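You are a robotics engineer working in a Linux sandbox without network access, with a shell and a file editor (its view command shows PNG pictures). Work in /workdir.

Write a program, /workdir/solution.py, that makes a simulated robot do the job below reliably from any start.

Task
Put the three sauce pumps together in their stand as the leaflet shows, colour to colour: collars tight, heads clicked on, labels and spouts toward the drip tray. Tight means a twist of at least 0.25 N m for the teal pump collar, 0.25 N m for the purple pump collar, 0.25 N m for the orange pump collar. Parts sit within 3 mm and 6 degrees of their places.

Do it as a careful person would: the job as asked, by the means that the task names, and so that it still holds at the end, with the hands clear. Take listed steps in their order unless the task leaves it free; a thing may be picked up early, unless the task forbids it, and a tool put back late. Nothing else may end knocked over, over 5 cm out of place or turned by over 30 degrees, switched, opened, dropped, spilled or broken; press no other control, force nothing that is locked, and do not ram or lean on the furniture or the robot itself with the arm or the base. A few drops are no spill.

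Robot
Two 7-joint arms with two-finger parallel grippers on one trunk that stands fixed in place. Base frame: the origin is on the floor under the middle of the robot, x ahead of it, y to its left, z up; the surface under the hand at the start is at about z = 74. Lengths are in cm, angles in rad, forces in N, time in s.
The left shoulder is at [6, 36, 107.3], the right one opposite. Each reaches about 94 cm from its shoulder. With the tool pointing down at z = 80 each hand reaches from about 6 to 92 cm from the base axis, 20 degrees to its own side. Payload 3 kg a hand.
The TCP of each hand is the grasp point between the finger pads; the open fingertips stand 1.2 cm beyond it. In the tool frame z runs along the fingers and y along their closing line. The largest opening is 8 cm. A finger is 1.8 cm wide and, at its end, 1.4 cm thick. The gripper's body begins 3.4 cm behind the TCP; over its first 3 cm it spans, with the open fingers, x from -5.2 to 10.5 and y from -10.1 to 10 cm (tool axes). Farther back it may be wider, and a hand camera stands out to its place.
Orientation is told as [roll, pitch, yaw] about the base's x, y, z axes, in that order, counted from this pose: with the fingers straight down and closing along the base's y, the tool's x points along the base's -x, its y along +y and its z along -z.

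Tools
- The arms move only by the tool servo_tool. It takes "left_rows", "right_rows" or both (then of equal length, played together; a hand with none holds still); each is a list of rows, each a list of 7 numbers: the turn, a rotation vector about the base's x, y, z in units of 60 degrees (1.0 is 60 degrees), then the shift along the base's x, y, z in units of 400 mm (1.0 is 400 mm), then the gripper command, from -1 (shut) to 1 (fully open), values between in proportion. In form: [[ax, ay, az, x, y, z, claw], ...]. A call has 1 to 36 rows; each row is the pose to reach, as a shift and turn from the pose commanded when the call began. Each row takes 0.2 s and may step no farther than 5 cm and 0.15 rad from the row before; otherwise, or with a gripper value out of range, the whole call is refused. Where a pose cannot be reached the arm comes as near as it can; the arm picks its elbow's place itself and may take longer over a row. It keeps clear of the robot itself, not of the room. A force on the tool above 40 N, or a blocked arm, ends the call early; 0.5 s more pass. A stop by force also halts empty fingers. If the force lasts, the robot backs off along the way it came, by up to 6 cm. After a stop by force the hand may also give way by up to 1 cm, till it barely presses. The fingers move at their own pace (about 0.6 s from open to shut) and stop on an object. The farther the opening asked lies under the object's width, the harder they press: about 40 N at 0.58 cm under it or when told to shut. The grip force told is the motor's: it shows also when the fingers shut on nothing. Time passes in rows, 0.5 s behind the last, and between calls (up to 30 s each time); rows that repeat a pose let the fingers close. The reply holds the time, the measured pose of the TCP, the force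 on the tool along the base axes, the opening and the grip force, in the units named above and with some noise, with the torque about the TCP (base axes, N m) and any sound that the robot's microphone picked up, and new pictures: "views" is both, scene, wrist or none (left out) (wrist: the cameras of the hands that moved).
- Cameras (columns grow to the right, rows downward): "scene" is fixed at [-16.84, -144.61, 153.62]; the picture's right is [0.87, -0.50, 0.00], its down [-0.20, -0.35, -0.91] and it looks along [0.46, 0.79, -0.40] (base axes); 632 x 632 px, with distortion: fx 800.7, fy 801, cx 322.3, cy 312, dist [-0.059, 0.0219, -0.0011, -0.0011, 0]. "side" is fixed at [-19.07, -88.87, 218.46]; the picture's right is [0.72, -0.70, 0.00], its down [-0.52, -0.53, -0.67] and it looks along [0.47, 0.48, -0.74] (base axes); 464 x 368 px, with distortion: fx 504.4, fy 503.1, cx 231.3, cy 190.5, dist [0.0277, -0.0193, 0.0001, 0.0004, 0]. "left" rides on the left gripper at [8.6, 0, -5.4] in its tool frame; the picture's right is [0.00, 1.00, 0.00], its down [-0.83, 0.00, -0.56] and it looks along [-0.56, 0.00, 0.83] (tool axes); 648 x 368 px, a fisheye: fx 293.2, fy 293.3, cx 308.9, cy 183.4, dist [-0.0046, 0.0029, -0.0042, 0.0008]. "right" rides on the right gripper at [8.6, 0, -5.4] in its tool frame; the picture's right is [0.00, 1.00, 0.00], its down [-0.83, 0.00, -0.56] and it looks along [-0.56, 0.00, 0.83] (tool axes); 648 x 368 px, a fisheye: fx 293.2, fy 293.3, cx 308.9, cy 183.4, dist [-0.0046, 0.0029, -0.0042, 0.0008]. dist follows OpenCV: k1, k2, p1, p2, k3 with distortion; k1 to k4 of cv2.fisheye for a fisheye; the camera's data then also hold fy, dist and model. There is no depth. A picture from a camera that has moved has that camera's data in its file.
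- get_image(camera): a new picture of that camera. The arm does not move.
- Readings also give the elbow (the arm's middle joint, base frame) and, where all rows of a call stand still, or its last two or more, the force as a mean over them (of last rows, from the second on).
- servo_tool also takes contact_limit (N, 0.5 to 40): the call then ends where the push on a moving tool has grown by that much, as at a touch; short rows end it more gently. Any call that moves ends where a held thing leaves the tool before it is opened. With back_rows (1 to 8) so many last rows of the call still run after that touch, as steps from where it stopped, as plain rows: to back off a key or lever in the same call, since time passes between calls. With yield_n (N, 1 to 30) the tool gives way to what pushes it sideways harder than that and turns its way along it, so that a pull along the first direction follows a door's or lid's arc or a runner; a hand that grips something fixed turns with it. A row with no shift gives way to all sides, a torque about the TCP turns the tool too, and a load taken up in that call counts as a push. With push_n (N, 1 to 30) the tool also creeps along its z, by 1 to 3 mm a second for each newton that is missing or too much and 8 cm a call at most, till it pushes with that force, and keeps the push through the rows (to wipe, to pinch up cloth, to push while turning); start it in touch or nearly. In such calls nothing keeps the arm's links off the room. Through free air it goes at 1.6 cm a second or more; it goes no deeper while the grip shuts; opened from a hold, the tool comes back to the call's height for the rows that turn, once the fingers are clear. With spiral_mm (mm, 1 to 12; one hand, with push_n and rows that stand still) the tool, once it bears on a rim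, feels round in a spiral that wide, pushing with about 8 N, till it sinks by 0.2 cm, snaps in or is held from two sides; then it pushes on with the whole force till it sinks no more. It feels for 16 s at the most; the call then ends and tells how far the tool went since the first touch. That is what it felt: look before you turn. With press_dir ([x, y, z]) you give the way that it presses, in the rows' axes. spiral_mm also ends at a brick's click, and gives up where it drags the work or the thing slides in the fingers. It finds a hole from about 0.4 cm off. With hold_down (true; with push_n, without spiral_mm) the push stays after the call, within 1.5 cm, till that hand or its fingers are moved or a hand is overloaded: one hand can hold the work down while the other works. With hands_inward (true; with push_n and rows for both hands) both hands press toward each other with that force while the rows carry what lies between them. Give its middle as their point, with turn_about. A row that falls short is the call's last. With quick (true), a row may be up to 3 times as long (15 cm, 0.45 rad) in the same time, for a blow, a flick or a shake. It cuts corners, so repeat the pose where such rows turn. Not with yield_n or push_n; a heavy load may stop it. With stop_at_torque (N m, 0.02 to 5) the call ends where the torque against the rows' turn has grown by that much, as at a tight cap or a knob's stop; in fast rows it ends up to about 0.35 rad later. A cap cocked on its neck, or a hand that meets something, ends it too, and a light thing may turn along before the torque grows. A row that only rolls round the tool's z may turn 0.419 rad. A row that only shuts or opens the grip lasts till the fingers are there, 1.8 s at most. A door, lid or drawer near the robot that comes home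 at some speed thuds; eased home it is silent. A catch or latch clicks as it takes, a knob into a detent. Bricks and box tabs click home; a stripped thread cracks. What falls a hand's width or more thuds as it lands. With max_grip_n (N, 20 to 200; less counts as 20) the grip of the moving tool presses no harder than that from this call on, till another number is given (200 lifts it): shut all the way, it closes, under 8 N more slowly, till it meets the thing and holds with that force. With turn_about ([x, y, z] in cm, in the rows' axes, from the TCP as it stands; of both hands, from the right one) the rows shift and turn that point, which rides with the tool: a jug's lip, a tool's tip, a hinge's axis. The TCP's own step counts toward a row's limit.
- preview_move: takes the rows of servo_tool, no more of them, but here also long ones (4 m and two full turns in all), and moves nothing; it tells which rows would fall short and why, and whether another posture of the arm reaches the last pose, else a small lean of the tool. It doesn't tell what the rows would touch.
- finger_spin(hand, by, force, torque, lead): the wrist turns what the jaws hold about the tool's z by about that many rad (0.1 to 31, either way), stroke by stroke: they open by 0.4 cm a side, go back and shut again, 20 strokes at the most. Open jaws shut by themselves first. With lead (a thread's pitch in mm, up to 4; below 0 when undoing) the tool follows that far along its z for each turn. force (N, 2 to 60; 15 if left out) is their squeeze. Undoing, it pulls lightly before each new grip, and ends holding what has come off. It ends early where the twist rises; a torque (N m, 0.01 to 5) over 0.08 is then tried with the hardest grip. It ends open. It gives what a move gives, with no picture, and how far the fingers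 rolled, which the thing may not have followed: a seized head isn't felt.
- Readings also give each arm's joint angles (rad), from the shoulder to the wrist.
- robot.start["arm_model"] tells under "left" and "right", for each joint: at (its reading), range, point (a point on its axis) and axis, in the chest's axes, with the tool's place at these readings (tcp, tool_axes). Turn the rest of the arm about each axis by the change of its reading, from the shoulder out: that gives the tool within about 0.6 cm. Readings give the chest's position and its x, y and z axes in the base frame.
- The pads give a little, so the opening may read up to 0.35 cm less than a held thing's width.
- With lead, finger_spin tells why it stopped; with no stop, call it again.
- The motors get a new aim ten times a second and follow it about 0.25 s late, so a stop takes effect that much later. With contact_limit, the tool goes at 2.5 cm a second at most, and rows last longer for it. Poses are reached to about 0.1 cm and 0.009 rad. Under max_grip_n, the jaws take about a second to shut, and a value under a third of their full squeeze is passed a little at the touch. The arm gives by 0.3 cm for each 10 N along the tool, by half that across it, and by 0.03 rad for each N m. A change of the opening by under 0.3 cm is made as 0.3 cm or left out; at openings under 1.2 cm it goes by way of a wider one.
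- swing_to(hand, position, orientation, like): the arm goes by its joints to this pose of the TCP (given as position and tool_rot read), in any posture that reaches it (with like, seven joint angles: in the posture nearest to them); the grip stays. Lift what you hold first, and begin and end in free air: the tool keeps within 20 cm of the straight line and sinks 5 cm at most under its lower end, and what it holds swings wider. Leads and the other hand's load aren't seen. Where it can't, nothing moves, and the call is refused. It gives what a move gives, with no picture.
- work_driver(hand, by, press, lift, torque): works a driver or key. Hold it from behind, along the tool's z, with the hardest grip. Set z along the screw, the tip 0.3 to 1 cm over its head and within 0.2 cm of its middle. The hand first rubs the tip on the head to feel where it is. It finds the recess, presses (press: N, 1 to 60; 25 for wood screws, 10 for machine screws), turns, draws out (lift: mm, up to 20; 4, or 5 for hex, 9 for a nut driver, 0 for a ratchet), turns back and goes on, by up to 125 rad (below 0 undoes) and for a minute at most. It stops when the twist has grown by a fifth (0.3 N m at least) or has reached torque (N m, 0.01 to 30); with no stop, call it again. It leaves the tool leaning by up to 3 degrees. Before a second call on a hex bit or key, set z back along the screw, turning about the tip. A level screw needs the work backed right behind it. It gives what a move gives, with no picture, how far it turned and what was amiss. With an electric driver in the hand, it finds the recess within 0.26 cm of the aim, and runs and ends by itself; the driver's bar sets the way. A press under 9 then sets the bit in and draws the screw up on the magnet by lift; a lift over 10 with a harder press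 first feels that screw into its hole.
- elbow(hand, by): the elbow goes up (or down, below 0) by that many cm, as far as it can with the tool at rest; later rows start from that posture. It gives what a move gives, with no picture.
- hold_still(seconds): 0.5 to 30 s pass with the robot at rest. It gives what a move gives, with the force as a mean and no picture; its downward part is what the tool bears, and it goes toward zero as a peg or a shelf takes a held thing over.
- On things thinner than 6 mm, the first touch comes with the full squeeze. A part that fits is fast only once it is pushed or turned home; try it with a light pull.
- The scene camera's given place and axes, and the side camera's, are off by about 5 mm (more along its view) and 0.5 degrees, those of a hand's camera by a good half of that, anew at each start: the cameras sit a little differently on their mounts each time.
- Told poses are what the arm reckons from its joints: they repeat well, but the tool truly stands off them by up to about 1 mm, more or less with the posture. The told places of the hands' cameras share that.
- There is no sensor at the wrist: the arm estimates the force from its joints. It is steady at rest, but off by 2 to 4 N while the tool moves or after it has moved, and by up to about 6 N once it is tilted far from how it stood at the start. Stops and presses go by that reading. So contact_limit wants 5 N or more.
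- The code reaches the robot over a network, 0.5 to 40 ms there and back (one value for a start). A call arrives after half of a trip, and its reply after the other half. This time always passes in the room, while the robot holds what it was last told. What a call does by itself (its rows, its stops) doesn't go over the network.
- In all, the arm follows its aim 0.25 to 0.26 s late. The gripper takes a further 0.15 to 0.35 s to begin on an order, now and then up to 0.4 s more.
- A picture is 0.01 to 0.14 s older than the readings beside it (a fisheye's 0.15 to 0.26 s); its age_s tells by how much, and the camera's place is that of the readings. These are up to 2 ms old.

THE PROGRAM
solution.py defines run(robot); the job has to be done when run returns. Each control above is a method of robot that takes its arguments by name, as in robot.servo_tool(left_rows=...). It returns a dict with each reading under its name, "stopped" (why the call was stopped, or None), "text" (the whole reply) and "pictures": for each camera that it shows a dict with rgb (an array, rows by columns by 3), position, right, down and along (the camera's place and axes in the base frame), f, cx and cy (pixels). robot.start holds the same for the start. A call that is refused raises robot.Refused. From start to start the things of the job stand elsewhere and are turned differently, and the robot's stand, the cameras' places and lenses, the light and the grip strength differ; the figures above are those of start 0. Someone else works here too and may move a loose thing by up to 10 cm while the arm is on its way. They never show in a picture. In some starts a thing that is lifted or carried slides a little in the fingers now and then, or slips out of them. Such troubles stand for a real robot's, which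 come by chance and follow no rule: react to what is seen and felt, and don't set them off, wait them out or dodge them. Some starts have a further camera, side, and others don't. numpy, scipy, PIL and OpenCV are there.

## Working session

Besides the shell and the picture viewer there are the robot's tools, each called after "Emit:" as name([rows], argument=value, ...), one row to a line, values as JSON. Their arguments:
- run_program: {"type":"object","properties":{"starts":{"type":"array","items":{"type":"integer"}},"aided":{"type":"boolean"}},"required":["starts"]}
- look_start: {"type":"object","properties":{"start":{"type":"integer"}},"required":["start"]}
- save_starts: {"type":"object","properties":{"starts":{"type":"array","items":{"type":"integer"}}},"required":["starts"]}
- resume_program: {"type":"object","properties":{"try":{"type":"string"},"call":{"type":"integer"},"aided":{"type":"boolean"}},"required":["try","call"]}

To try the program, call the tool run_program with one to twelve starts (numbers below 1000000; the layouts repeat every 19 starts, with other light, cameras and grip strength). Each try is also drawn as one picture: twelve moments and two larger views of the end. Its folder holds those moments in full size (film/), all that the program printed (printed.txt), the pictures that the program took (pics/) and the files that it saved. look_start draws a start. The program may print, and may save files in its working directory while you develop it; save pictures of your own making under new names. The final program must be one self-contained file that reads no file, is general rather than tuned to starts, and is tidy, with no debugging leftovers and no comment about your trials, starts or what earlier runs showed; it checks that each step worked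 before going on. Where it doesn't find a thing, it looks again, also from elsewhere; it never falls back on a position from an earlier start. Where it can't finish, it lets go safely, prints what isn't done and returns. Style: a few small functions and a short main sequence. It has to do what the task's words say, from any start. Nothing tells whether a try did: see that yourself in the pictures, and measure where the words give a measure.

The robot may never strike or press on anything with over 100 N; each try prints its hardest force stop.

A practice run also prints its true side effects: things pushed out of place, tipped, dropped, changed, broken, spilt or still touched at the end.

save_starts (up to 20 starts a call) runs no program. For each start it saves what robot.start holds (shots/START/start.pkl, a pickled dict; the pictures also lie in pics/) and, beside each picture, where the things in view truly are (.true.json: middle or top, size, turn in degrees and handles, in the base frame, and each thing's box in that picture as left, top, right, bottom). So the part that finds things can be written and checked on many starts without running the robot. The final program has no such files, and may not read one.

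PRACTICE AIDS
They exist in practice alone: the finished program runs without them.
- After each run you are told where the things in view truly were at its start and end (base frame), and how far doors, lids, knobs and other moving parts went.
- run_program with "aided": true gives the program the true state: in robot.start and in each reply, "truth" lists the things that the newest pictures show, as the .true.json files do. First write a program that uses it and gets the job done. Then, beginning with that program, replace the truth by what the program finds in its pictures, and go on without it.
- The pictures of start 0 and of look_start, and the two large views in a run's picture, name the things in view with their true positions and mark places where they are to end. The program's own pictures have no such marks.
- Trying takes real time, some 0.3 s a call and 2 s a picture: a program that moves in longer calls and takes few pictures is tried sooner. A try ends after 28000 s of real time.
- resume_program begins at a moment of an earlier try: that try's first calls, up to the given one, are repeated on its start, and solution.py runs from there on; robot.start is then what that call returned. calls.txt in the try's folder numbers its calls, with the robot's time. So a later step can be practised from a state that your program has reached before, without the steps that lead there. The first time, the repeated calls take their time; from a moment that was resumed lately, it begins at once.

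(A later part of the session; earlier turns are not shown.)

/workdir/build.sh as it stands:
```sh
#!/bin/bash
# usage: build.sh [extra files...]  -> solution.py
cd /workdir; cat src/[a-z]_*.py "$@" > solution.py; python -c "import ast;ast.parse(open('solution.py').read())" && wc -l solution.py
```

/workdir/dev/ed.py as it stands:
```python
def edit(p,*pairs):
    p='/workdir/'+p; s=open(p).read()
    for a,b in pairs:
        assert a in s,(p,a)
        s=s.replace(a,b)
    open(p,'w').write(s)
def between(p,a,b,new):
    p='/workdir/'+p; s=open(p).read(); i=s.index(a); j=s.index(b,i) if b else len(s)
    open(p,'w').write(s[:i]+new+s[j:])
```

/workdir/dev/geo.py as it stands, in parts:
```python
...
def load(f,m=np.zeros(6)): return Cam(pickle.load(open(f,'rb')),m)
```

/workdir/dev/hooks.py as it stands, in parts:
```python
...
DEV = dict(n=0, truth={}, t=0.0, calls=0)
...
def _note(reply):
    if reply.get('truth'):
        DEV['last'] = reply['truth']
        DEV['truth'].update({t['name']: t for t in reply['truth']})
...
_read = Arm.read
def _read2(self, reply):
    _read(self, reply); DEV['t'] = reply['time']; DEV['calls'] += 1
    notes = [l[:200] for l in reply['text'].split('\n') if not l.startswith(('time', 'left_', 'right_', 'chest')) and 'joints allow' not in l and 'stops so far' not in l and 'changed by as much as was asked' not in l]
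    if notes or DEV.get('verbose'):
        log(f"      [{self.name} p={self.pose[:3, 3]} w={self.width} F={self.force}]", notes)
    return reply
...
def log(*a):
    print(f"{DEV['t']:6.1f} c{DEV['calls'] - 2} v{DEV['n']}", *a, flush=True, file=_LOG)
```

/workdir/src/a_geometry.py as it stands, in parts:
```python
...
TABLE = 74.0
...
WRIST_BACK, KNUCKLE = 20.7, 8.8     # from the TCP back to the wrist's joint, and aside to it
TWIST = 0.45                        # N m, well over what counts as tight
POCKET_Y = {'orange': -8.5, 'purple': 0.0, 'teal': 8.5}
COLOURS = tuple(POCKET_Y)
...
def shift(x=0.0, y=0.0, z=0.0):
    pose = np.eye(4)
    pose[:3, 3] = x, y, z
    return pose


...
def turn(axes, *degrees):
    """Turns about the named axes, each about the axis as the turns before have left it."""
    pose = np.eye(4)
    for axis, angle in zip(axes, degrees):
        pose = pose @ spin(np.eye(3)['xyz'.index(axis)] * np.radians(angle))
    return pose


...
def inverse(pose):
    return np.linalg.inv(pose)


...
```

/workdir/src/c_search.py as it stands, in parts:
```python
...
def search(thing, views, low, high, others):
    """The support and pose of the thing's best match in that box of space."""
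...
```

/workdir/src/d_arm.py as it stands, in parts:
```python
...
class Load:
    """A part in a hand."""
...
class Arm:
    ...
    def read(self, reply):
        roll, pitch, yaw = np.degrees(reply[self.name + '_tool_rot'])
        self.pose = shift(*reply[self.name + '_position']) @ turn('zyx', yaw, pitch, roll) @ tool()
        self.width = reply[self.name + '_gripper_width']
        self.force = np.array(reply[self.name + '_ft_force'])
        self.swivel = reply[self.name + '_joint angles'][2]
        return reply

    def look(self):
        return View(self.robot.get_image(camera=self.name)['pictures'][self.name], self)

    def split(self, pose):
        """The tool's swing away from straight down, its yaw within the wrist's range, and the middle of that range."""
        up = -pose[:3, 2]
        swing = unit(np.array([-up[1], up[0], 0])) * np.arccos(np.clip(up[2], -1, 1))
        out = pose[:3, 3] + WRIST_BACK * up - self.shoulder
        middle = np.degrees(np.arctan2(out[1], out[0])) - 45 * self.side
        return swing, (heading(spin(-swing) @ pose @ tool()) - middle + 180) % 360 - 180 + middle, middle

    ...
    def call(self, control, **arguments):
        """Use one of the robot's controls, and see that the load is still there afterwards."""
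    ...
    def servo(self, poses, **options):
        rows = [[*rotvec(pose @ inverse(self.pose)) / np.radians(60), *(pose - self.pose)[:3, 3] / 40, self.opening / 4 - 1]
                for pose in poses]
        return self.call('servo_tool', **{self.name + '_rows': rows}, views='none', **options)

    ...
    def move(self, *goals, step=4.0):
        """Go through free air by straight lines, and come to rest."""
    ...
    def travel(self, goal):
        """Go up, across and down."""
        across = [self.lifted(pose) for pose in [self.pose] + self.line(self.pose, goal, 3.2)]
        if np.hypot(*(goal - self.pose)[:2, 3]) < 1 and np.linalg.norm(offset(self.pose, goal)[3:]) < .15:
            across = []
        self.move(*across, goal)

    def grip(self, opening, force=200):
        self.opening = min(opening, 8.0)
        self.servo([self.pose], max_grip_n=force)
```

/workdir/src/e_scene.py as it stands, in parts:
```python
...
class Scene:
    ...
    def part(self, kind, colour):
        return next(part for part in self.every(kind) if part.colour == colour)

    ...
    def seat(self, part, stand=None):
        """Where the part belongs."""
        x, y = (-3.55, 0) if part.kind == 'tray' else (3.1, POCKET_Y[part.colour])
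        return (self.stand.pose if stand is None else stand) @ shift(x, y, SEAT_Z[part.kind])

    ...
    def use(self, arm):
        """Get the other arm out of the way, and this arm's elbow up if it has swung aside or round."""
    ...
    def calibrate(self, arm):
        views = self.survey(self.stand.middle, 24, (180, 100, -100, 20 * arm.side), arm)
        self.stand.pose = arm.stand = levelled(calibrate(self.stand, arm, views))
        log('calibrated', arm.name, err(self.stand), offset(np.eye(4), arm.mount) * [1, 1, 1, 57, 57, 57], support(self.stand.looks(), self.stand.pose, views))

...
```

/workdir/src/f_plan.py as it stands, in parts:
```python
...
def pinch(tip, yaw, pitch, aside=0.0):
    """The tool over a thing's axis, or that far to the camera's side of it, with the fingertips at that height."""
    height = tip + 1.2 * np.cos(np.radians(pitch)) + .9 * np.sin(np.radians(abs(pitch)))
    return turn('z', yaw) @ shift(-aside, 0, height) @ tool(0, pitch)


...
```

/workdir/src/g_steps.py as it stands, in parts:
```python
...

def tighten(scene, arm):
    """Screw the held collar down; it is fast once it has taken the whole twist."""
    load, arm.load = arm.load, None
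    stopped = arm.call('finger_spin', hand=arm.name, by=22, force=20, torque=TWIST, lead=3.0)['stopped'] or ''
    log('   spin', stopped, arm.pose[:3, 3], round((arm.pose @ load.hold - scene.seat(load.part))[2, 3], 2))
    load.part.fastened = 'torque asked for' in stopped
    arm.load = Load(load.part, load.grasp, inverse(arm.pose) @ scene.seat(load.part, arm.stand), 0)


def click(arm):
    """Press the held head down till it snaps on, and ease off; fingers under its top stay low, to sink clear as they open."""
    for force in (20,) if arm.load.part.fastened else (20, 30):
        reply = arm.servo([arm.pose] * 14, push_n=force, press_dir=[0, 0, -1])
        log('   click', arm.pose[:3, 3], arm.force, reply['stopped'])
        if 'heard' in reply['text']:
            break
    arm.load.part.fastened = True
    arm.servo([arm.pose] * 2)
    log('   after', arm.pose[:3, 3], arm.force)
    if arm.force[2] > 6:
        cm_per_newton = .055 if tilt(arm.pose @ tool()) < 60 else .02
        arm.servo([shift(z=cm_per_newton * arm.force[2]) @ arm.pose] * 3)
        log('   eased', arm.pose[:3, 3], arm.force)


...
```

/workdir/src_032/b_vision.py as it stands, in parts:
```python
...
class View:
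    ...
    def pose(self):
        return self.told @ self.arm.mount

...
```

Emit:
resume_program(try="033_start176", call=213, aided=true)

```text
start 176: the program ran to its end; ended at 932 s after 265 calls; force stops 0; side effects: none; picture: runs/036_start176/film.png
truly, at the start (base frame, cm): teal tasting bottle middle [79.2, 29.3, 80.6], turned 156.0 degrees; teal pump tube middle [77.8, -41.8, 82.8], turned 90.0 degrees; purple tasting bottle middle [65.8, 18.8, 80.6], turned -163.0 degrees; purple pump tube middle [77.8, -26.2, 82.8], turned 90.0 degrees; orange tasting bottle middle [76.0, 17.2, 80.6], turned 174.0 degrees; orange pump tube middle [77.8, -34.0, 82.8], turned 90.0 degrees; steel drip tray middle [58.2, 30.5, 76.0], turned 88.0 degrees; teal pump collar middle [69.8, -34.0, 76.2], turned 90.0 degrees; teal pump head middle [58.9, -26.2, 76.5], turned -90.0 degrees; purple pump collar middle [68.0, -43.7, 76.2], turned 176.0 degrees; purple pump head middle [59.5, -34.0, 76.5], turned 116.0 degrees; orange pump collar middle [66.6, -22.1, 76.2], turned -166.0 degrees; orange pump head middle [70.3, -27.8, 76.5], turned 87.0 degrees; grey parts board middle [67.3, -34.0, 79.6], turned -90.0 degrees; grey bottle board middle [67.3, 26.0, 74.6], turned -90.0 degrees; pump stand middle [67.0, -4.0, 75.5], turned -90.0 degrees
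truly, at the end (base frame, cm): teal tasting bottle middle [70.1, 4.5, 80.4], turned -91.0 degrees; teal pump tube middle [70.1, 4.5, 83.4], turned 117.0 degrees; purple tasting bottle middle [70.1, -4.0, 80.4], turned -92.0 degrees; purple pump tube middle [70.1, -4.0, 83.4], turned 113.0 degrees; orange tasting bottle middle [70.0, -12.5, 80.4], turned -92.0 degrees; orange pump tube middle [70.0, -12.6, 83.4], turned 140.0 degrees; steel drip tray middle [63.3, -4.0, 75.8], turned 90.0 degrees; teal pump collar middle [70.1, 4.5, 85.4], turned -75.0 degrees; teal pump head middle [58.9, -26.2, 76.5], turned -90.0 degrees; purple pump collar middle [70.1, -4.0, 85.4], turned -2.0 degrees; purple pump head middle [59.5, -34.0, 76.5], turned 116.0 degrees; orange pump collar middle [70.0, -12.5, 85.4], turned -2.0 degrees; orange pump head middle [70.3, -27.8, 76.5], turned 87.0 degrees; pump stand middle [67.0, -4.0, 75.5], turned -90.0 degrees; grey bottle board middle [67.3, 26.0, 74.6], turned -90.0 degrees; pump leaflet middle [94.8, -8.4, 87.3], turned -90.0 degrees
orange 0:-0.01[c10 b-90 g44] 2:0.21 6:0.55 9:0.42 12:0.55[c4 b-92 g44] 18:0.27 24:0.35[c3 b-92 g42] 30:0.61 36:0.40[c1 b-92 g44] 42:0.46 48:0.34[c1 b-92 g43] 54:0.43 60:0.72[c0 b-92 g43] 66:0.51 72:0.38[c0 b-92 g44] 78:0.27 83:0.57[c-1 b-92 g42] 90:0.54 96:0.44[c-2 b-92 g44] 103:0.36 107:0.54[c-2 b-92 g42] 114:0.77 120:0.57[c-3 b-92 g44]
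purple -0:-0.06[c12 b-91 g44] 2:0.44 6:0.44 9:0.50 12:0.47[c5 b-92 g44] 18:0.41 24:0.36[c5 b-92 g44] 30:0.71 36:0.68[c2 b-92 g44] 42:0.48 49:0.23[c2 b-92 g44] 53:0.49 60:0.54[c1 b-92 g44] 66:0.51 72:0.49[c1 b-92 g44] 78:0.45 84:0.77[c0 b-92 g44] 90:0.59 96:0.50[c-1 b-92 g44] 102:0.40 108:0.53[c-1 b-92 g44] 114:0.68 120:0.53[c-2 b-92 g44]
teal -0:0.12[c-60 b-89 g44] 3:0.06 5:0.36 9:0.21 12:0.26[c-66 b-92 g43] 18:0.31 23:0.52[c-70 b-92 g42] 30:0.58 36:0.54[c-72 b-92 g43] 43:0.40 48:0.35[c-72 b-92 g41] 53:0.59 60:0.66[c-73 b-92 g43] 66:0.46 72:0.30[c-73 b-92 g42] 78:0.40 84:0.66[c-74 b-92 g42] 90:0.46 96:0.49[c-75 b-92 g43] 102:0.23 107:0.65[c-75 b-92 g41] 114:0.66 120:0.44[c-76 b-92 g43]
```

```bash
cd /workdir; cat > tmp/tight.py <<'E'

def run(robot):
    _note(robot.start)
    scene = Scene(robot)
    scene.stand.pose = scene.leaflet.pose = shift(67, -4, TABLE)
    for arm in scene.arms:
        arm.opening = max(arm.width, 1); arm.stand = scene.stand.pose
    arm = scene.use(scene.right)
    scene.calibrate(arm)
    out = []
    base = arm.pose.copy()
    for k in range(14):
        r = arm.servo([base @ turn('z', 3 * k * (1 if k < 8 else -1) + (0 if k < 8 else 42))] * 3)
        out.append('/'.join(f"{x['right_moment'][2]:.2f}" for x in [r] + [arm.call('hold_still', seconds=s) for s in (.5, .5, 2)]))
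    print('free', ' '.join(out))
    def rel(colour):
        arm.look(); T = DEV['truth']
        return f"rel {T[colour + ' pump collar']['yaw'] - T[colour + ' tasting bottle']['yaw']:.1f} b {T[colour + ' tasting bottle']['yaw']:.1f}"
    for colour, torques in (('orange', (.45, .55, .65, .8)), ('purple', (.65, .65, 1.0)), ('teal', (.6, 3, 3))):
        goal = scene.seat(scene.part('collar', colour), arm.stand) @ pinch(1.0, 0, 0)
        arm.opening = 5.2
        arm.travel(shift(z=6) @ goal); arm.move(goal, step=1)
        print(colour, rel(colour))
        for torque in torques:
            t = DEV['t']
            r = arm.call('finger_spin', hand=arm.name, by=3, force=60 if torque > 2 else 20, torque=torque)
            print('  ', torque, rel(colour), round(DEV['t'] - t), 's yaw', round(arm.split(arm.pose)[1]), [l for l in r['text'].split('\n') if l.startswith(('heard', 'stopped', 'fingers', 'strokes'))])
        arm.grip(5.2); arm.move(shift(z=7) @ arm.pose)
E
./build.sh dev/hooks.py tmp/tight.py
```

```text
1538 solution.py
```

Emit:
resume_program(try="033_start176", call=213, aided=true)

```text
start 176: the program ran to its end; ended at 1034 s after 99 calls; force stops 0; side effects: none; picture: runs/037_start176/film.png
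truly, at the start (base frame, cm): teal tasting bottle middle [79.2, 29.3, 80.6], turned 156.0 degrees; teal pump tube middle [77.8, -41.8, 82.8], turned 90.0 degrees; purple tasting bottle middle [65.8, 18.8, 80.6], turned -163.0 degrees; purple pump tube middle [77.8, -26.2, 82.8], turned 90.0 degrees; orange tasting bottle middle [76.0, 17.2, 80.6], turned 174.0 degrees; orange pump tube middle [77.8, -34.0, 82.8], turned 90.0 degrees; steel drip tray middle [58.2, 30.5, 76.0], turned 88.0 degrees; teal pump collar middle [69.8, -34.0, 76.2], turned 90.0 degrees; teal pump head middle [58.9, -26.2, 76.5], turned -90.0 degrees; purple pump collar middle [68.0, -43.7, 76.2], turned 176.0 degrees; purple pump head middle [59.5, -34.0, 76.5], turned 116.0 degrees; orange pump collar middle [66.6, -22.1, 76.2], turned -166.0 degrees; orange pump head middle [70.3, -27.8, 76.5], turned 87.0 degrees; grey parts board middle [67.3, -34.0, 79.6], turned -90.0 degrees; grey bottle board middle [67.3, 26.0, 74.6], turned -90.0 degrees; pump stand middle [67.0, -4.0, 75.5], turned -90.0 degrees
truly, at the end (base frame, cm): teal tasting bottle middle [70.8, 4.2, 80.4], turned -97.0 degrees; teal pump tube middle [70.7, 4.2, 83.4], turned 113.0 degrees; purple tasting bottle middle [70.0, -4.3, 80.4], turned -97.0 degrees; purple pump tube middle [70.0, -4.3, 83.4], turned 111.0 degrees; orange tasting bottle middle [69.2, -12.7, 80.4], turned -95.0 degrees; orange pump tube middle [69.2, -12.8, 83.4], turned 139.0 degrees; steel drip tray middle [63.3, -3.8, 75.8], turned 85.0 degrees; teal pump collar middle [70.8, 4.2, 85.4], turned -85.0 degrees; teal pump head middle [58.9, -26.2, 76.5], turned -90.0 degrees; purple pump collar middle [70.0, -4.3, 85.4], turned -7.0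 degrees; purple pump head middle [59.5, -34.0, 76.5], turned 116.0 degrees; orange pump collar middle [69.2, -12.7, 85.4], turned -4.0 degrees; orange pump head middle [70.3, -27.8, 76.5], turned 87.0 degrees; pump stand middle [66.9, -4.0, 75.5], turned -95.0 degrees; pump leaflet middle [94.8, -8.4, 87.3], turned -90.0 degrees; grey bottle board middle [67.3, 26.0, 74.6], turned -90.0 degrees
free 0.00/0.00/0.00/0.01 -0.01/-0.02/-0.02/-0.02 -0.01/-0.01/-0.01/-0.01 -0.02/-0.02/-0.02/-0.02 -0.04/-0.03/-0.04/-0.05 0.19/0.18/0.18/0.19 -0.03/-0.03/-0.03/-0.03 0.03/0.03/0.02/0.03 0.05/0.04/0.04/0.05 -0.05/-0.05/-0.04/-0.04 -0.07/-0.07/-0.08/-0.07 0.01/0.00/0.00/0.01 0.10/0.10/0.10/0.11 0.04/0.03/0.04/0.04
orange rel 101.0 b -90.0
   0.45 rel 100.0 b -90.0 17 s yaw -75 ['fingers rolled: 0.925', 'strokes: 2', 'stopped: the twist at the wrist rose to the torque asked for']
   0.55 rel 99.0 b -90.0 24 s yaw 7 ['fingers rolled: 0.314', 'strokes: 2', 'stopped: the twist at the wrist rose to the torque asked for']
   0.65 rel 92.0 b -90.0 28 s yaw -31 ['fingers rolled: 2.443', 'strokes: 4', 'stopped: the twist at the wrist rose to the torque asked for']
   0.8 rel 91.0 b -92.0 33 s yaw -32 ['fingers rolled: 3.002', 'strokes: 4']
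purple rel 103.0 b -92.0
   0.65 rel 97.0 b -91.0 26 s yaw 52 ['fingers rolled: 2.077', 'strokes: 4', 'stopped: the twist at the wrist rose to the torque asked for']
   0.65 rel 93.0 b -90.0 30 s yaw 50 ['fingers rolled: 1.85', 'strokes: 4', 'stopped: the twist at the wrist rose to the torque asked for']
   1.0 rel 90.0 b -95.0 21 s yaw -1 ['fingers rolled: 3.002', 'strokes: 3']
teal rel 29.0 b -92.0
   0.6 rel 22.0 b -93.0 28 s yaw 27 ['fingers rolled: 2.356', 'strokes: 3', 'stopped: the twist at the wrist rose to the torque asked for']
   3 rel 12.0 b -97.0 19 s yaw -24 ['fingers rolled: 3.002', 'strokes: 3']
   3 rel 12.0 b -97.0 26 s yaw -15 ['fingers rolled: 3.002', 'strokes: 3']
```

```bash
cd /workdir; export OMP_NUM_THREADS=1 OPENBLAS_NUM_THREADS=1; python - <<'E'
import glob,pickle,re
for d in sorted(glob.glob('runs/029_*')+glob.glob('runs/026_*')):
    L=open(d+'/log.txt').read().split('\n'); out=[]
    fs=sorted(glob.glob(d+'/v/*.pkl'))
    T=[{t['name']:t for t in (pickle.load(open(f,'rb'))['truth'] or [])} for f in fs]
    for c in ('orange','purple','teal'):
        v=[int(re.search(r' v(\d+)',l).group(1)) for l in L if f'DONE {c} collar' in l]
        if not v: continue
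        rel=[((t[c+' pump collar']['yaw']-t[c+' tasting bottle']['yaw'])) for t in T[v[0]-1:] if c+' pump collar' in t and c+' tasting bottle' in t]
        out.append(f"{c[0]} {((rel[-1]-rel[0]+180)%360-180):+.0f}")
    st=[t['pump stand'] for t in T if 'pump stand' in t]
    print(d,out,'stand',[round(a-b,1) for a,b in zip(st[-1]['centre'],st[0]['centre'])],st[-1]['yaw']-st[0]['yaw'])
E
python - <<'E'
exec(open('dev/ed.py').read())
edit('src/a_geometry.py',("TWIST = 0.45                        # N m, well over what counts as tight\n",
"TWIST, LEAST_TWIST = .55, .4        # N m; both lie well over the .25 that counts as tight, as the wrist's reading is rough\n"))
between('src/g_steps.py',"def tighten(scene, arm):","def click(arm):",'''def pull_up(arm):
    """Turn a collar on with the hardest grip till the wrist has twice felt the whole twist; tell the twist felt twice."""
    _, yaw, middle = arm.split(arm.pose)
    arm.opening = arm.width
    arm.move(arm.pose @ turn('z', min(0, yaw - middle + 40)))       # room for the wrist
    arm.grip(0)
    felt = [0.0, 0.0]
    while felt[-2] < TWIST and len(felt) < 42:
        felt = sorted(felt + [arm.servo([arm.pose @ turn('z', 2)] * 2)[arm.name + '_moment'][2]])
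        log('   twist', round(arm.split(arm.pose)[1], 1), DEV['reply'][arm.name + '_moment'][2], DEV['reply'][arm.name + '_grip_force'])
    arm.servo([arm.pose @ turn('z', -2.5)] * 2)                     # within the bottle's play in its pocket
    return felt[-2]


def tighten(scene, arm):
    """Screw the held collar down till it resists, and pull it tight."""
    load, arm.load = arm.load, None
    stopped = arm.call('finger_spin', hand=arm.name, by=22, force=20, torque=LEAST_TWIST, lead=3.0)['stopped'] or ''
    log('   spin', stopped, arm.pose[:3, 3], round((arm.pose @ load.hold - scene.seat(load.part))[2, 3], 2))
    load.part.fastened = 'torque asked for' in stopped and pull_up(arm) > LEAST_TWIST
    arm.load = Load(load.part, load.grasp, inverse(arm.pose) @ scene.seat(load.part, arm.stand), 0)


''')
edit('dev/hooks.py',("_read(self, reply); DEV['t']","_read(self, reply); DEV['reply'] = reply; DEV['t']"))
E
cat > tmp/tight.py <<'E'

def run(robot):
    _note(robot.start)
    scene = Scene(robot)
    scene.stand.pose = scene.leaflet.pose = shift(67, -4, TABLE)
    for arm in scene.arms:
        arm.opening = max(arm.width, 1); arm.stand = scene.stand.pose
    arm = scene.use(scene.right)
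    scene.calibrate(arm)
    def rel(colour):
        arm.look(); T = DEV['truth']
        return f"rel {T[colour + ' pump collar']['yaw'] - T[colour + ' tasting bottle']['yaw']:.1f} b {T[colour + ' tasting bottle']['yaw']:.1f}"
    for colour, yaw in (('orange', 0), ('purple', -80), ('teal', 0)):
        goal = scene.seat(scene.part('collar', colour), arm.stand) @ pinch(1.0, yaw, 0)
        arm.opening = 5.9
        arm.travel(shift(z=6) @ goal); arm.move(goal, step=1)
        a = rel(colour); f = pull_up(arm); arm.grip(5.2)
        print(colour, a, f, rel(colour))
        arm.move(shift(z=7) @ arm.pose)
E
./build.sh dev/hooks.py tmp/tight.py
```

```text
runs/026_start134 ['o +0', 'p +0', 't -1'] stand [0.0, 0.0, 0.0] 0.0
runs/026_start136 ['o +0', 'p +0', 't +0'] stand [0.0, 0.0, 0.0] 0.0
runs/026_start139 ['o +0', 'p +1', 't +89'] stand [0.0, 0.0, 0.0] 0.0
runs/026_start140 ['o +0', 'p +0', 't -1'] stand [0.0, 0.0, 0.0] 0.0
runs/026_start142 ['o +0', 'p -1', 't +1'] stand [0.0, 0.0, 0.0] 0.0
runs/026_start144 ['o +0', 'p +0', 't +0'] stand [0.0, 0.0, 0.0] 0.0
runs/026_start150 ['o +1', 'p +0', 't -1'] stand [0.0, 0.0, 0.0] 0.0
runs/029_start152 ['o +0', 'p +0', 't +0'] stand [0.1, 0.0, 0.0] 0.0
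runs/029_start154 ['o +0', 'p +1', 't +1'] stand [0.0, 0.0, 0.0] 0.0
runs/029_start156 ['o -1', 'p +0', 't +0'] stand [0.0, 0.0, 0.0] 0.0
runs/029_start157 ['o +0', 'p +0', 't +0'] stand [0.0, 0.0, 0.0] 0.0
runs/029_start158 ['o -1', 'p +0', 't +0'] stand [0.0, 0.0, 0.0] 0.0
runs/029_start160 ['o +0', 'p +0', 't +0'] stand [0.0, 0.0, 0.0] 0.0
runs/029_start162 ['o -1', 'p +0'] stand [0.0, 0.0, 0.0] 0.0
runs/029_start164 ['o +0', 'p +0', 't +0'] stand [0.0, 0.0, 0.0] 0.0
runs/029_start165 ['o +1', 'p +0', 't +0'] stand [0.0, 0.0, 0.0] 0.0
runs/029_start166 ['o +1', 'p +0', 't -1'] stand [0.0, 0.0, 0.0] 0.0
runs/029_start168 ['o +0', 'p +0', 't +1'] stand [0.0, 0.0, 0.0] 0.0
runs/029_start170 ['o +0', 'p +0', 't +0'] stand [0.0, 0.0, 0.0] 0.0
1543 solution.py
```

Emit:
resume_program(try="033_start176", call=213, aided=true)

```text
start 176: the program ran to its end; ended at 732 s after 48 calls; force stops 0; side effects: none; picture: runs/038_start176/film.png
truly, at the start (base frame, cm): teal tasting bottle middle [79.2, 29.3, 80.6], turned 156.0 degrees; teal pump tube middle [77.8, -41.8, 82.8], turned 90.0 degrees; purple tasting bottle middle [65.8, 18.8, 80.6], turned -163.0 degrees; purple pump tube middle [77.8, -26.2, 82.8], turned 90.0 degrees; orange tasting bottle middle [76.0, 17.2, 80.6], turned 174.0 degrees; orange pump tube middle [77.8, -34.0, 82.8], turned 90.0 degrees; steel drip tray middle [58.2, 30.5, 76.0], turned 88.0 degrees; teal pump collar middle [69.8, -34.0, 76.2], turned 90.0 degrees; teal pump head middle [58.9, -26.2, 76.5], turned -90.0 degrees; purple pump collar middle [68.0, -43.7, 76.2], turned 176.0 degrees; purple pump head middle [59.5, -34.0, 76.5], turned 116.0 degrees; orange pump collar middle [66.6, -22.1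, 76.2], turned -166.0 degrees; orange pump head middle [70.3, -27.8, 76.5], turned 87.0 degrees; grey parts board middle [67.3, -34.0, 79.6], turned -90.0 degrees; grey bottle board middle [67.3, 26.0, 74.6], turned -90.0 degrees; pump stand middle [67.0, -4.0, 75.5], turned -90.0 degrees
truly, at the end (base frame, cm): teal tasting bottle middle [70.1, 4.5, 80.4], turned -91.0 degrees; teal pump tube middle [70.1, 4.5, 83.4], turned 120.0 degrees; purple tasting bottle middle [70.1, -4.0, 80.4], turned -91.0 degrees; purple pump tube middle [70.1, -4.0, 83.4], turned 117.0 degrees; orange tasting bottle middle [70.1, -12.5, 80.4], turned -89.0 degrees; orange pump tube middle [70.1, -12.6, 83.4], turned 146.0 degrees; steel drip tray middle [63.3, -4.0, 75.8], turned 90.0 degrees; teal pump collar middle [70.1, 4.5, 85.4], turned -67.0 degrees; teal pump head middle [58.9, -26.2, 76.5], turned -90.0 degrees; purple pump collar middle [70.1, -4.0, 85.4], turned 8.0 degrees; purple pump head middle [59.5, -34.0, 76.5], turned 116.0 degrees; orange pump collar middle [70.1, -12.5, 85.4], turned 10.0 degrees; orange pump head middle [70.3, -27.8, 76.5], turned 87.0 degrees; pump stand middle [67.0, -4.0, 75.5], turned -90.0 degrees; grey bottle board middle [67.3, 26.0, 74.6], turned -90.0 degrees; pump leaflet middle [94.8, -8.4, 87.3], turned -90.0 degrees
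orange rel 101.0 b -90.0 0.55 rel 99.0 b -89.0
purple rel 103.0 b -91.0 0.62 rel 99.0 b -91.0
teal rel 29.0 b -89.0 0.61 rel 24.0 b -91.0
```

```bash
cd /workdir; grep -v calibrated runs/038_start176/log.txt | awk '{ if ($4=="twist") printf "%s:%s ", $5,$6; else print }'
```

```text
 662.3 c-1 v0       [right p=[70.2   4.52 93.9 ] w=5.22 F=[ 0.1 -0.2 -0.4]] ['taken']
 662.3 c0 v0       [left p=[ 44.99  48.   104.95] w=6.59 F=[-0.2  0.   2.2]] ['taken']
23.2:-0.04 22.0:0.66 19.8:0.52 18.1:0.55 30.7:0.4 28.8:0.62 26.9:0.63 35.2:0.08 33.9:0.44 32.2:0.41 30.6:0.61 28.7:0.82 
```

```bash
cd /workdir; cat > tmp/tight.py <<'E'

def run(robot):
    _note(robot.start)
    scene = Scene(robot)
    scene.stand.pose = scene.leaflet.pose = shift(67, -4, TABLE)
    for arm in scene.arms:
        arm.opening = max(arm.width, 1); arm.stand = scene.stand.pose
    arm = scene.use(scene.right)
    scene.calibrate(arm)
    def rel(colour):
        arm.look(); T = DEV['truth']
        return f"rel {T[colour + ' pump collar']['yaw'] - T[colour + ' tasting bottle']['yaw']:.0f} b {T[colour + ' tasting bottle']['yaw']:.0f}"
    for colour, yaw in (('orange', 25), ('purple', 33), ('teal', 37)):
        goal = scene.seat(scene.part('collar', colour), arm.stand) @ pinch(1.0, yaw, 0)
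        arm.opening = 5.9
        arm.travel(shift(z=6) @ goal); arm.move(goal, step=1)
        print(colour, rel(colour)); arm.grip(0)
        for k in range(9):
            rs = [arm.servo([arm.pose @ turn('z', 2.5)] * 2)] + [arm.call('hold_still', seconds=s) for s in (.5, .5, 1, 2, 4)]
            print('  ', round(arm.split(arm.pose)[1]), ' '.join(f"{r['right_moment'][2]:.2f}" for r in rs), rel(colour))
        arm.grip(5.2)
        arm.move(shift(z=7) @ arm.pose)
E
./build.sh dev/hooks.py tmp/tight.py
```

```text
1546 solution.py
```

Emit:
resume_program(try="033_start176", call=213, aided=true)

```text
start 176: the program ran to its end; ended at 1017 s after 215 calls; force stops 0; side effects: none; picture: runs/039_start176/film.png
truly, at the start (base frame, cm): teal tasting bottle middle [79.2, 29.3, 80.6], turned 156.0 degrees; teal pump tube middle [77.8, -41.8, 82.8], turned 90.0 degrees; purple tasting bottle middle [65.8, 18.8, 80.6], turned -163.0 degrees; purple pump tube middle [77.8, -26.2, 82.8], turned 90.0 degrees; orange tasting bottle middle [76.0, 17.2, 80.6], turned 174.0 degrees; orange pump tube middle [77.8, -34.0, 82.8], turned 90.0 degrees; steel drip tray middle [58.2, 30.5, 76.0], turned 88.0 degrees; teal pump collar middle [69.8, -34.0, 76.2], turned 90.0 degrees; teal pump head middle [58.9, -26.2, 76.5], turned -90.0 degrees; purple pump collar middle [68.0, -43.7, 76.2], turned 176.0 degrees; purple pump head middle [59.5, -34.0, 76.5], turned 116.0 degrees; orange pump collar middle [66.6, -22.1, 76.2], turned -166.0 degrees; orange pump head middle [70.3, -27.8, 76.5], turned 87.0 degrees; grey parts board middle [67.3, -34.0, 79.6], turned -90.0 degrees; grey bottle board middle [67.3, 26.0, 74.6], turned -90.0 degrees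; pump stand middle [67.0, -4.0, 75.5], turned -90.0 degrees
truly, at the end (base frame, cm): teal tasting bottle middle [70.1, 4.5, 80.4], turned -92.0 degrees; teal pump tube middle [70.1, 4.5, 83.4], turned 117.0 degrees; purple tasting bottle middle [70.1, -4.0, 80.4], turned -92.0 degrees; purple pump tube middle [70.1, -4.0, 83.4], turned 113.0 degrees; orange tasting bottle middle [70.0, -12.5, 80.4], turned -92.0 degrees; orange pump tube middle [70.0, -12.6, 83.4], turned 142.0 degrees; steel drip tray middle [63.3, -4.0, 75.8], turned 90.0 degrees; teal pump collar middle [70.1, 4.5, 85.4], turned -71.0 degrees; teal pump head middle [58.9, -26.2, 76.5], turned -90.0 degrees; purple pump collar middle [70.1, -4.0, 85.4], turned 2.0 degrees; purple pump head middle [59.5, -34.0, 76.5], turned 116.0 degrees; orange pump collar middle [70.0, -12.5, 85.4], turned 4.0 degrees; orange pump head middle [70.3, -27.8, 76.5], turned 87.0 degrees; pump stand middle [67.0, -4.0, 75.5], turned -90.0 degrees; grey bottle board middle [67.3, 26.0, 74.6], turned -90.0 degrees; pump leaflet middle [94.8, -8.4, 87.3], turned -90.0 degrees
orange rel 101 b -90
   23 0.08 0.07 0.07 0.07 0.07 0.06 rel 100 b -92
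   20 0.75 0.56 0.46 0.44 0.37 0.41 rel 99 b -92
   18 0.70 0.58 0.52 0.42 0.46 0.44 rel 98 b -92
   15 0.51 0.42 0.42 0.33 0.30 0.28 rel 98 b -92
   13 0.46 0.41 0.44 0.35 0.37 0.34 rel 98 b -92
   10 0.33 0.18 0.23 0.26 0.22 0.25 rel 98 b -92
   8 0.25 0.30 0.23 0.26 0.26 0.18 rel 97 b -92
   6 0.44 0.42 0.28 0.26 0.23 0.22 rel 97 b -92
   3 0.70 0.59 0.45 0.39 0.36 0.31 rel 96 b -92
purple rel 103 b -91
   31 0.51 0.38 0.31 0.26 0.28 0.23 rel 102 b -92
   28 0.65 0.61 0.50 0.43 0.42 0.40 rel 100 b -92
   26 0.74 0.55 0.41 0.30 0.27 0.29 rel 98 b -92
   23 0.63 0.49 0.36 0.37 0.21 0.18 rel 97 b -92
   21 0.59 0.48 0.38 0.26 0.33 0.25 rel 96 b -92
   18 0.64 0.49 0.39 0.34 0.38 0.30 rel 95 b -92
   16 0.67 0.67 0.54 0.39 0.38 0.42 rel 95 b -92
   14 0.51 0.47 0.38 0.39 0.35 0.35 rel 94 b -92
   11 0.46 0.43 0.36 0.41 0.37 0.28 rel 94 b -92
teal rel 29 b -89
   35 0.07 0.08 0.08 0.08 0.08 0.07 rel 29 b -91
   32 0.55 0.44 0.37 0.34 0.31 0.33 rel 28 b -92
   30 0.70 0.60 0.47 0.39 0.35 0.32 rel 25 b -92
   27 0.77 0.62 0.48 0.41 0.36 0.31 rel 24 b -92
   25 0.75 0.57 0.51 0.42 0.33 0.32 rel 23 b -92
   23 0.65 0.48 0.42 0.36 0.32 0.27 rel 22 b -92
   20 0.71 0.64 0.58 0.48 0.44 0.43 rel 21 b -92
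   17 0.59 0.51 0.45 0.42 0.37 0.35 rel 21 b -92
   15 0.42 0.37 0.31 0.30 0.27 0.25 rel 21 b -92
```

```bash
cd /workdir; python - <<'E'
exec(open('dev/ed.py').read())
between('src/g_steps.py',"def pull_up(arm):","def tighten(scene, arm):",'''def pull_up(arm):
    """Turn a collar on with the hardest grip till it has borne the whole twist for some seconds; tell the twist that it bore."""
    _, yaw, middle = arm.split(arm.pose)
    arm.opening = arm.width
    arm.move(arm.pose @ turn('z', min(0, yaw - middle + 40)))       # room for the wrist
    arm.grip(0)
    felt = [0.0]
    while sum(twist > TWIST for twist in felt) < 7 and len(felt) < 45:
        degrees = 2 if felt[-1] < TWIST + .15 else .5               # much more would turn the stand
        felt.append(arm.servo([arm.pose @ turn('z', degrees)] * 2)[arm.name + '_moment'][2])
    log('   twist', np.array(felt), DEV['reply'][arm.name + '_grip_force'])
    arm.servo([arm.pose @ turn('z', -2.5)] * 2)                     # within the bottle's play in its pocket
    return sorted(felt)[-5]


''')
E
cat > tmp/tight.py <<'E'

def run(robot):
    _note(robot.start)
    scene = Scene(robot)
    scene.stand.pose = scene.leaflet.pose = shift(67, -4, TABLE)
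    for arm in scene.arms:
        arm.opening = max(arm.width, 1); arm.stand = scene.stand.pose
    arm = scene.use(scene.right)
    scene.calibrate(arm)
    def rel(colour):
        arm.look(); T = DEV['truth']
        return f"rel {T[colour + ' pump collar']['yaw'] - T[colour + ' tasting bottle']['yaw']:.0f} b {T[colour + ' tasting bottle']['yaw']:.0f}"
    for colour, yaw in (('orange', 25), ('purple', 33), ('teal', 20)):
        goal = scene.seat(scene.part('collar', colour), arm.stand) @ pinch(1.0, yaw, 0)
        arm.opening = 5.9
        arm.travel(shift(z=6) @ goal); arm.move(goal, step=1)
        a = rel(colour); f = pull_up(arm); arm.grip(5.2)
        print(colour, a, f, rel(colour), 'stand', DEV['truth']['pump stand']['yaw'])
        arm.grip(0); out = []
        for k in range(32):
            m = arm.servo([arm.pose @ turn('z', -1)] * 2)['right_moment'][2]
            out.append(f"{m:.2f}" + (f"[{rel(colour)[4:]}]" if k % 4 == 3 else ''))
        print('   undo', ' '.join(out))
        arm.grip(5.2)
        arm.move(shift(z=7) @ arm.pose)
E
./build.sh dev/hooks.py tmp/tight.py
```

```text
1550 solution.py
```

Emit:
resume_program(try="033_start176", call=213, aided=true)

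```text
start 176: the program ran to its end; ended at 840 s after 193 calls; force stops 0; side effects: none; picture: runs/040_start176/film.png
truly, at the start (base frame, cm): teal tasting bottle middle [79.2, 29.3, 80.6], turned 156.0 degrees; teal pump tube middle [77.8, -41.8, 82.8], turned 90.0 degrees; purple tasting bottle middle [65.8, 18.8, 80.6], turned -163.0 degrees; purple pump tube middle [77.8, -26.2, 82.8], turned 90.0 degrees; orange tasting bottle middle [76.0, 17.2, 80.6], turned 174.0 degrees; orange pump tube middle [77.8, -34.0, 82.8], turned 90.0 degrees; steel drip tray middle [58.2, 30.5, 76.0], turned 88.0 degrees; teal pump collar middle [69.8, -34.0, 76.2], turned 90.0 degrees; teal pump head middle [58.9, -26.2, 76.5], turned -90.0 degrees; purple pump collar middle [68.0, -43.7, 76.2], turned 176.0 degrees; purple pump head middle [59.5, -34.0, 76.5], turned 116.0 degrees; orange pump collar middle [66.6, -22.1, 76.2], turned -166.0 degrees; orange pump head middle [70.3, -27.8, 76.5], turned 87.0 degrees; grey parts board middle [67.3, -34.0, 79.6], turned -90.0 degrees; grey bottle board middle [67.3, 26.0, 74.6], turned -90.0 degrees; pump stand middle [67.0, -4.0, 75.5], turned -90.0 degrees
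truly, at the end (base frame, cm): teal tasting bottle middle [70.1, 4.5, 80.4], turned -88.0 degrees; teal pump tube middle [70.1, 4.5, 83.4], turned 124.0 degrees; purple tasting bottle middle [70.1, -4.0, 80.4], turned -88.0 degrees; purple pump tube middle [70.1, -4.0, 83.4], turned 121.0 degrees; orange tasting bottle middle [70.1, -12.5, 80.4], turned -88.0 degrees; orange pump tube middle [70.1, -12.6, 83.4], turned 148.0 degrees; steel drip tray middle [63.3, -4.0, 75.8], turned 90.0 degrees; teal pump collar middle [70.1, 4.5, 85.4], turned -41.0 degrees; teal pump head middle [58.9, -26.2, 76.5], turned -90.0 degrees; purple pump collar middle [70.1, -4.0, 85.4], turned 30.0 degrees; purple pump head middle [59.5, -34.0, 76.5], turned 116.0 degrees; orange pump collar middle [70.1, -12.5, 85.4], turned 35.0 degrees; orange pump head middle [70.3, -27.8, 76.5], turned 87.0 degrees; pump stand middle [67.0, -4.0, 75.5], turned -90.0 degrees; grey bottle board middle [67.3, 26.0, 74.6], turned -90.0 degrees; pump leaflet middle [94.8, -8.4, 87.3], turned -90.0 degrees
orange rel 101 b -90 0.77 rel 96 b -91 stand -90.0
   undo 0.07 0.01 -0.05 -0.40[96 b -88] -0.47 -0.51 -0.47 -0.52[99 b -88] -0.58 -0.31 -0.39 -0.39[103 b -88] -0.32 -0.22 -0.15 -0.09[107 b -88] -0.02 0.03 0.01 -0.10[111 b -88] 0.03 0.00 0.01 0.01[115 b -88] 0.08 0.06 -0.06 -0.10[119 b -88] -0.02 -0.05 0.00 -0.03[123 b -88]
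purple rel 103 b -91 0.7 rel 97 b -91 stand -90.0
   undo 0.10 0.07 -0.19 -0.39[97 b -88] -0.37 -0.31 -0.28 -0.27[97 b -88] -0.17 -0.12 -0.24 -0.33[98 b -88] -0.47 -0.52 -0.51 -0.36[101 b -88] -0.29 -0.35 -0.26 -0.27[105 b -88] -0.11 -0.08 -0.06 -0.04[109 b -88] -0.07 -0.11 -0.13 -0.05[113 b -88] -0.15 -0.08 0.00 0.06[118 b -88]
teal rel 29 b -89 0.72 rel 23 b -91 stand -90.0
   undo -0.02 -0.02 -0.25 -0.43[23 b -88] -0.30 -0.26 -0.27 -0.36[24 b -88] -0.42 -0.41 -0.43 -0.41[26 b -88] -0.36 -0.13 -0.14 -0.14[31 b -88] -0.14 -0.12 -0.08 -0.09[35 b -88] -0.06 0.00 0.01 -0.02[39 b -88] -0.01 -0.06 -0.08 -0.07[43 b -88] -0.10 -0.05 -0.13 0.00[47 b -88]
```

```bash
cd /workdir; grep twist runs/040_start176/log.txt
```

```text
 702.2 c28 v5    twist [0.   0.02 0.61 0.5  0.45 0.48 0.42 0.35 0.31 0.43 0.61 0.78 0.77 0.8  0.8  0.87] 44.2
 752.5 c87 v15    twist [0.   0.39 0.57 0.6  0.76 0.76 0.7  0.81 0.76] 43.9
 804.1 c147 v25    twist [ 0.   -0.03  0.48  0.77  0.71  0.74  0.7   0.75  0.76  0.72] 43.8
```

```bash
cd /workdir; sed -i 's/for twist in felt) < 7 and/for twist in felt) < 8 and/' src/g_steps.py; cp -r src src_041; ./build.sh dev/hooks.py
```

```text
1525 solution.py
```

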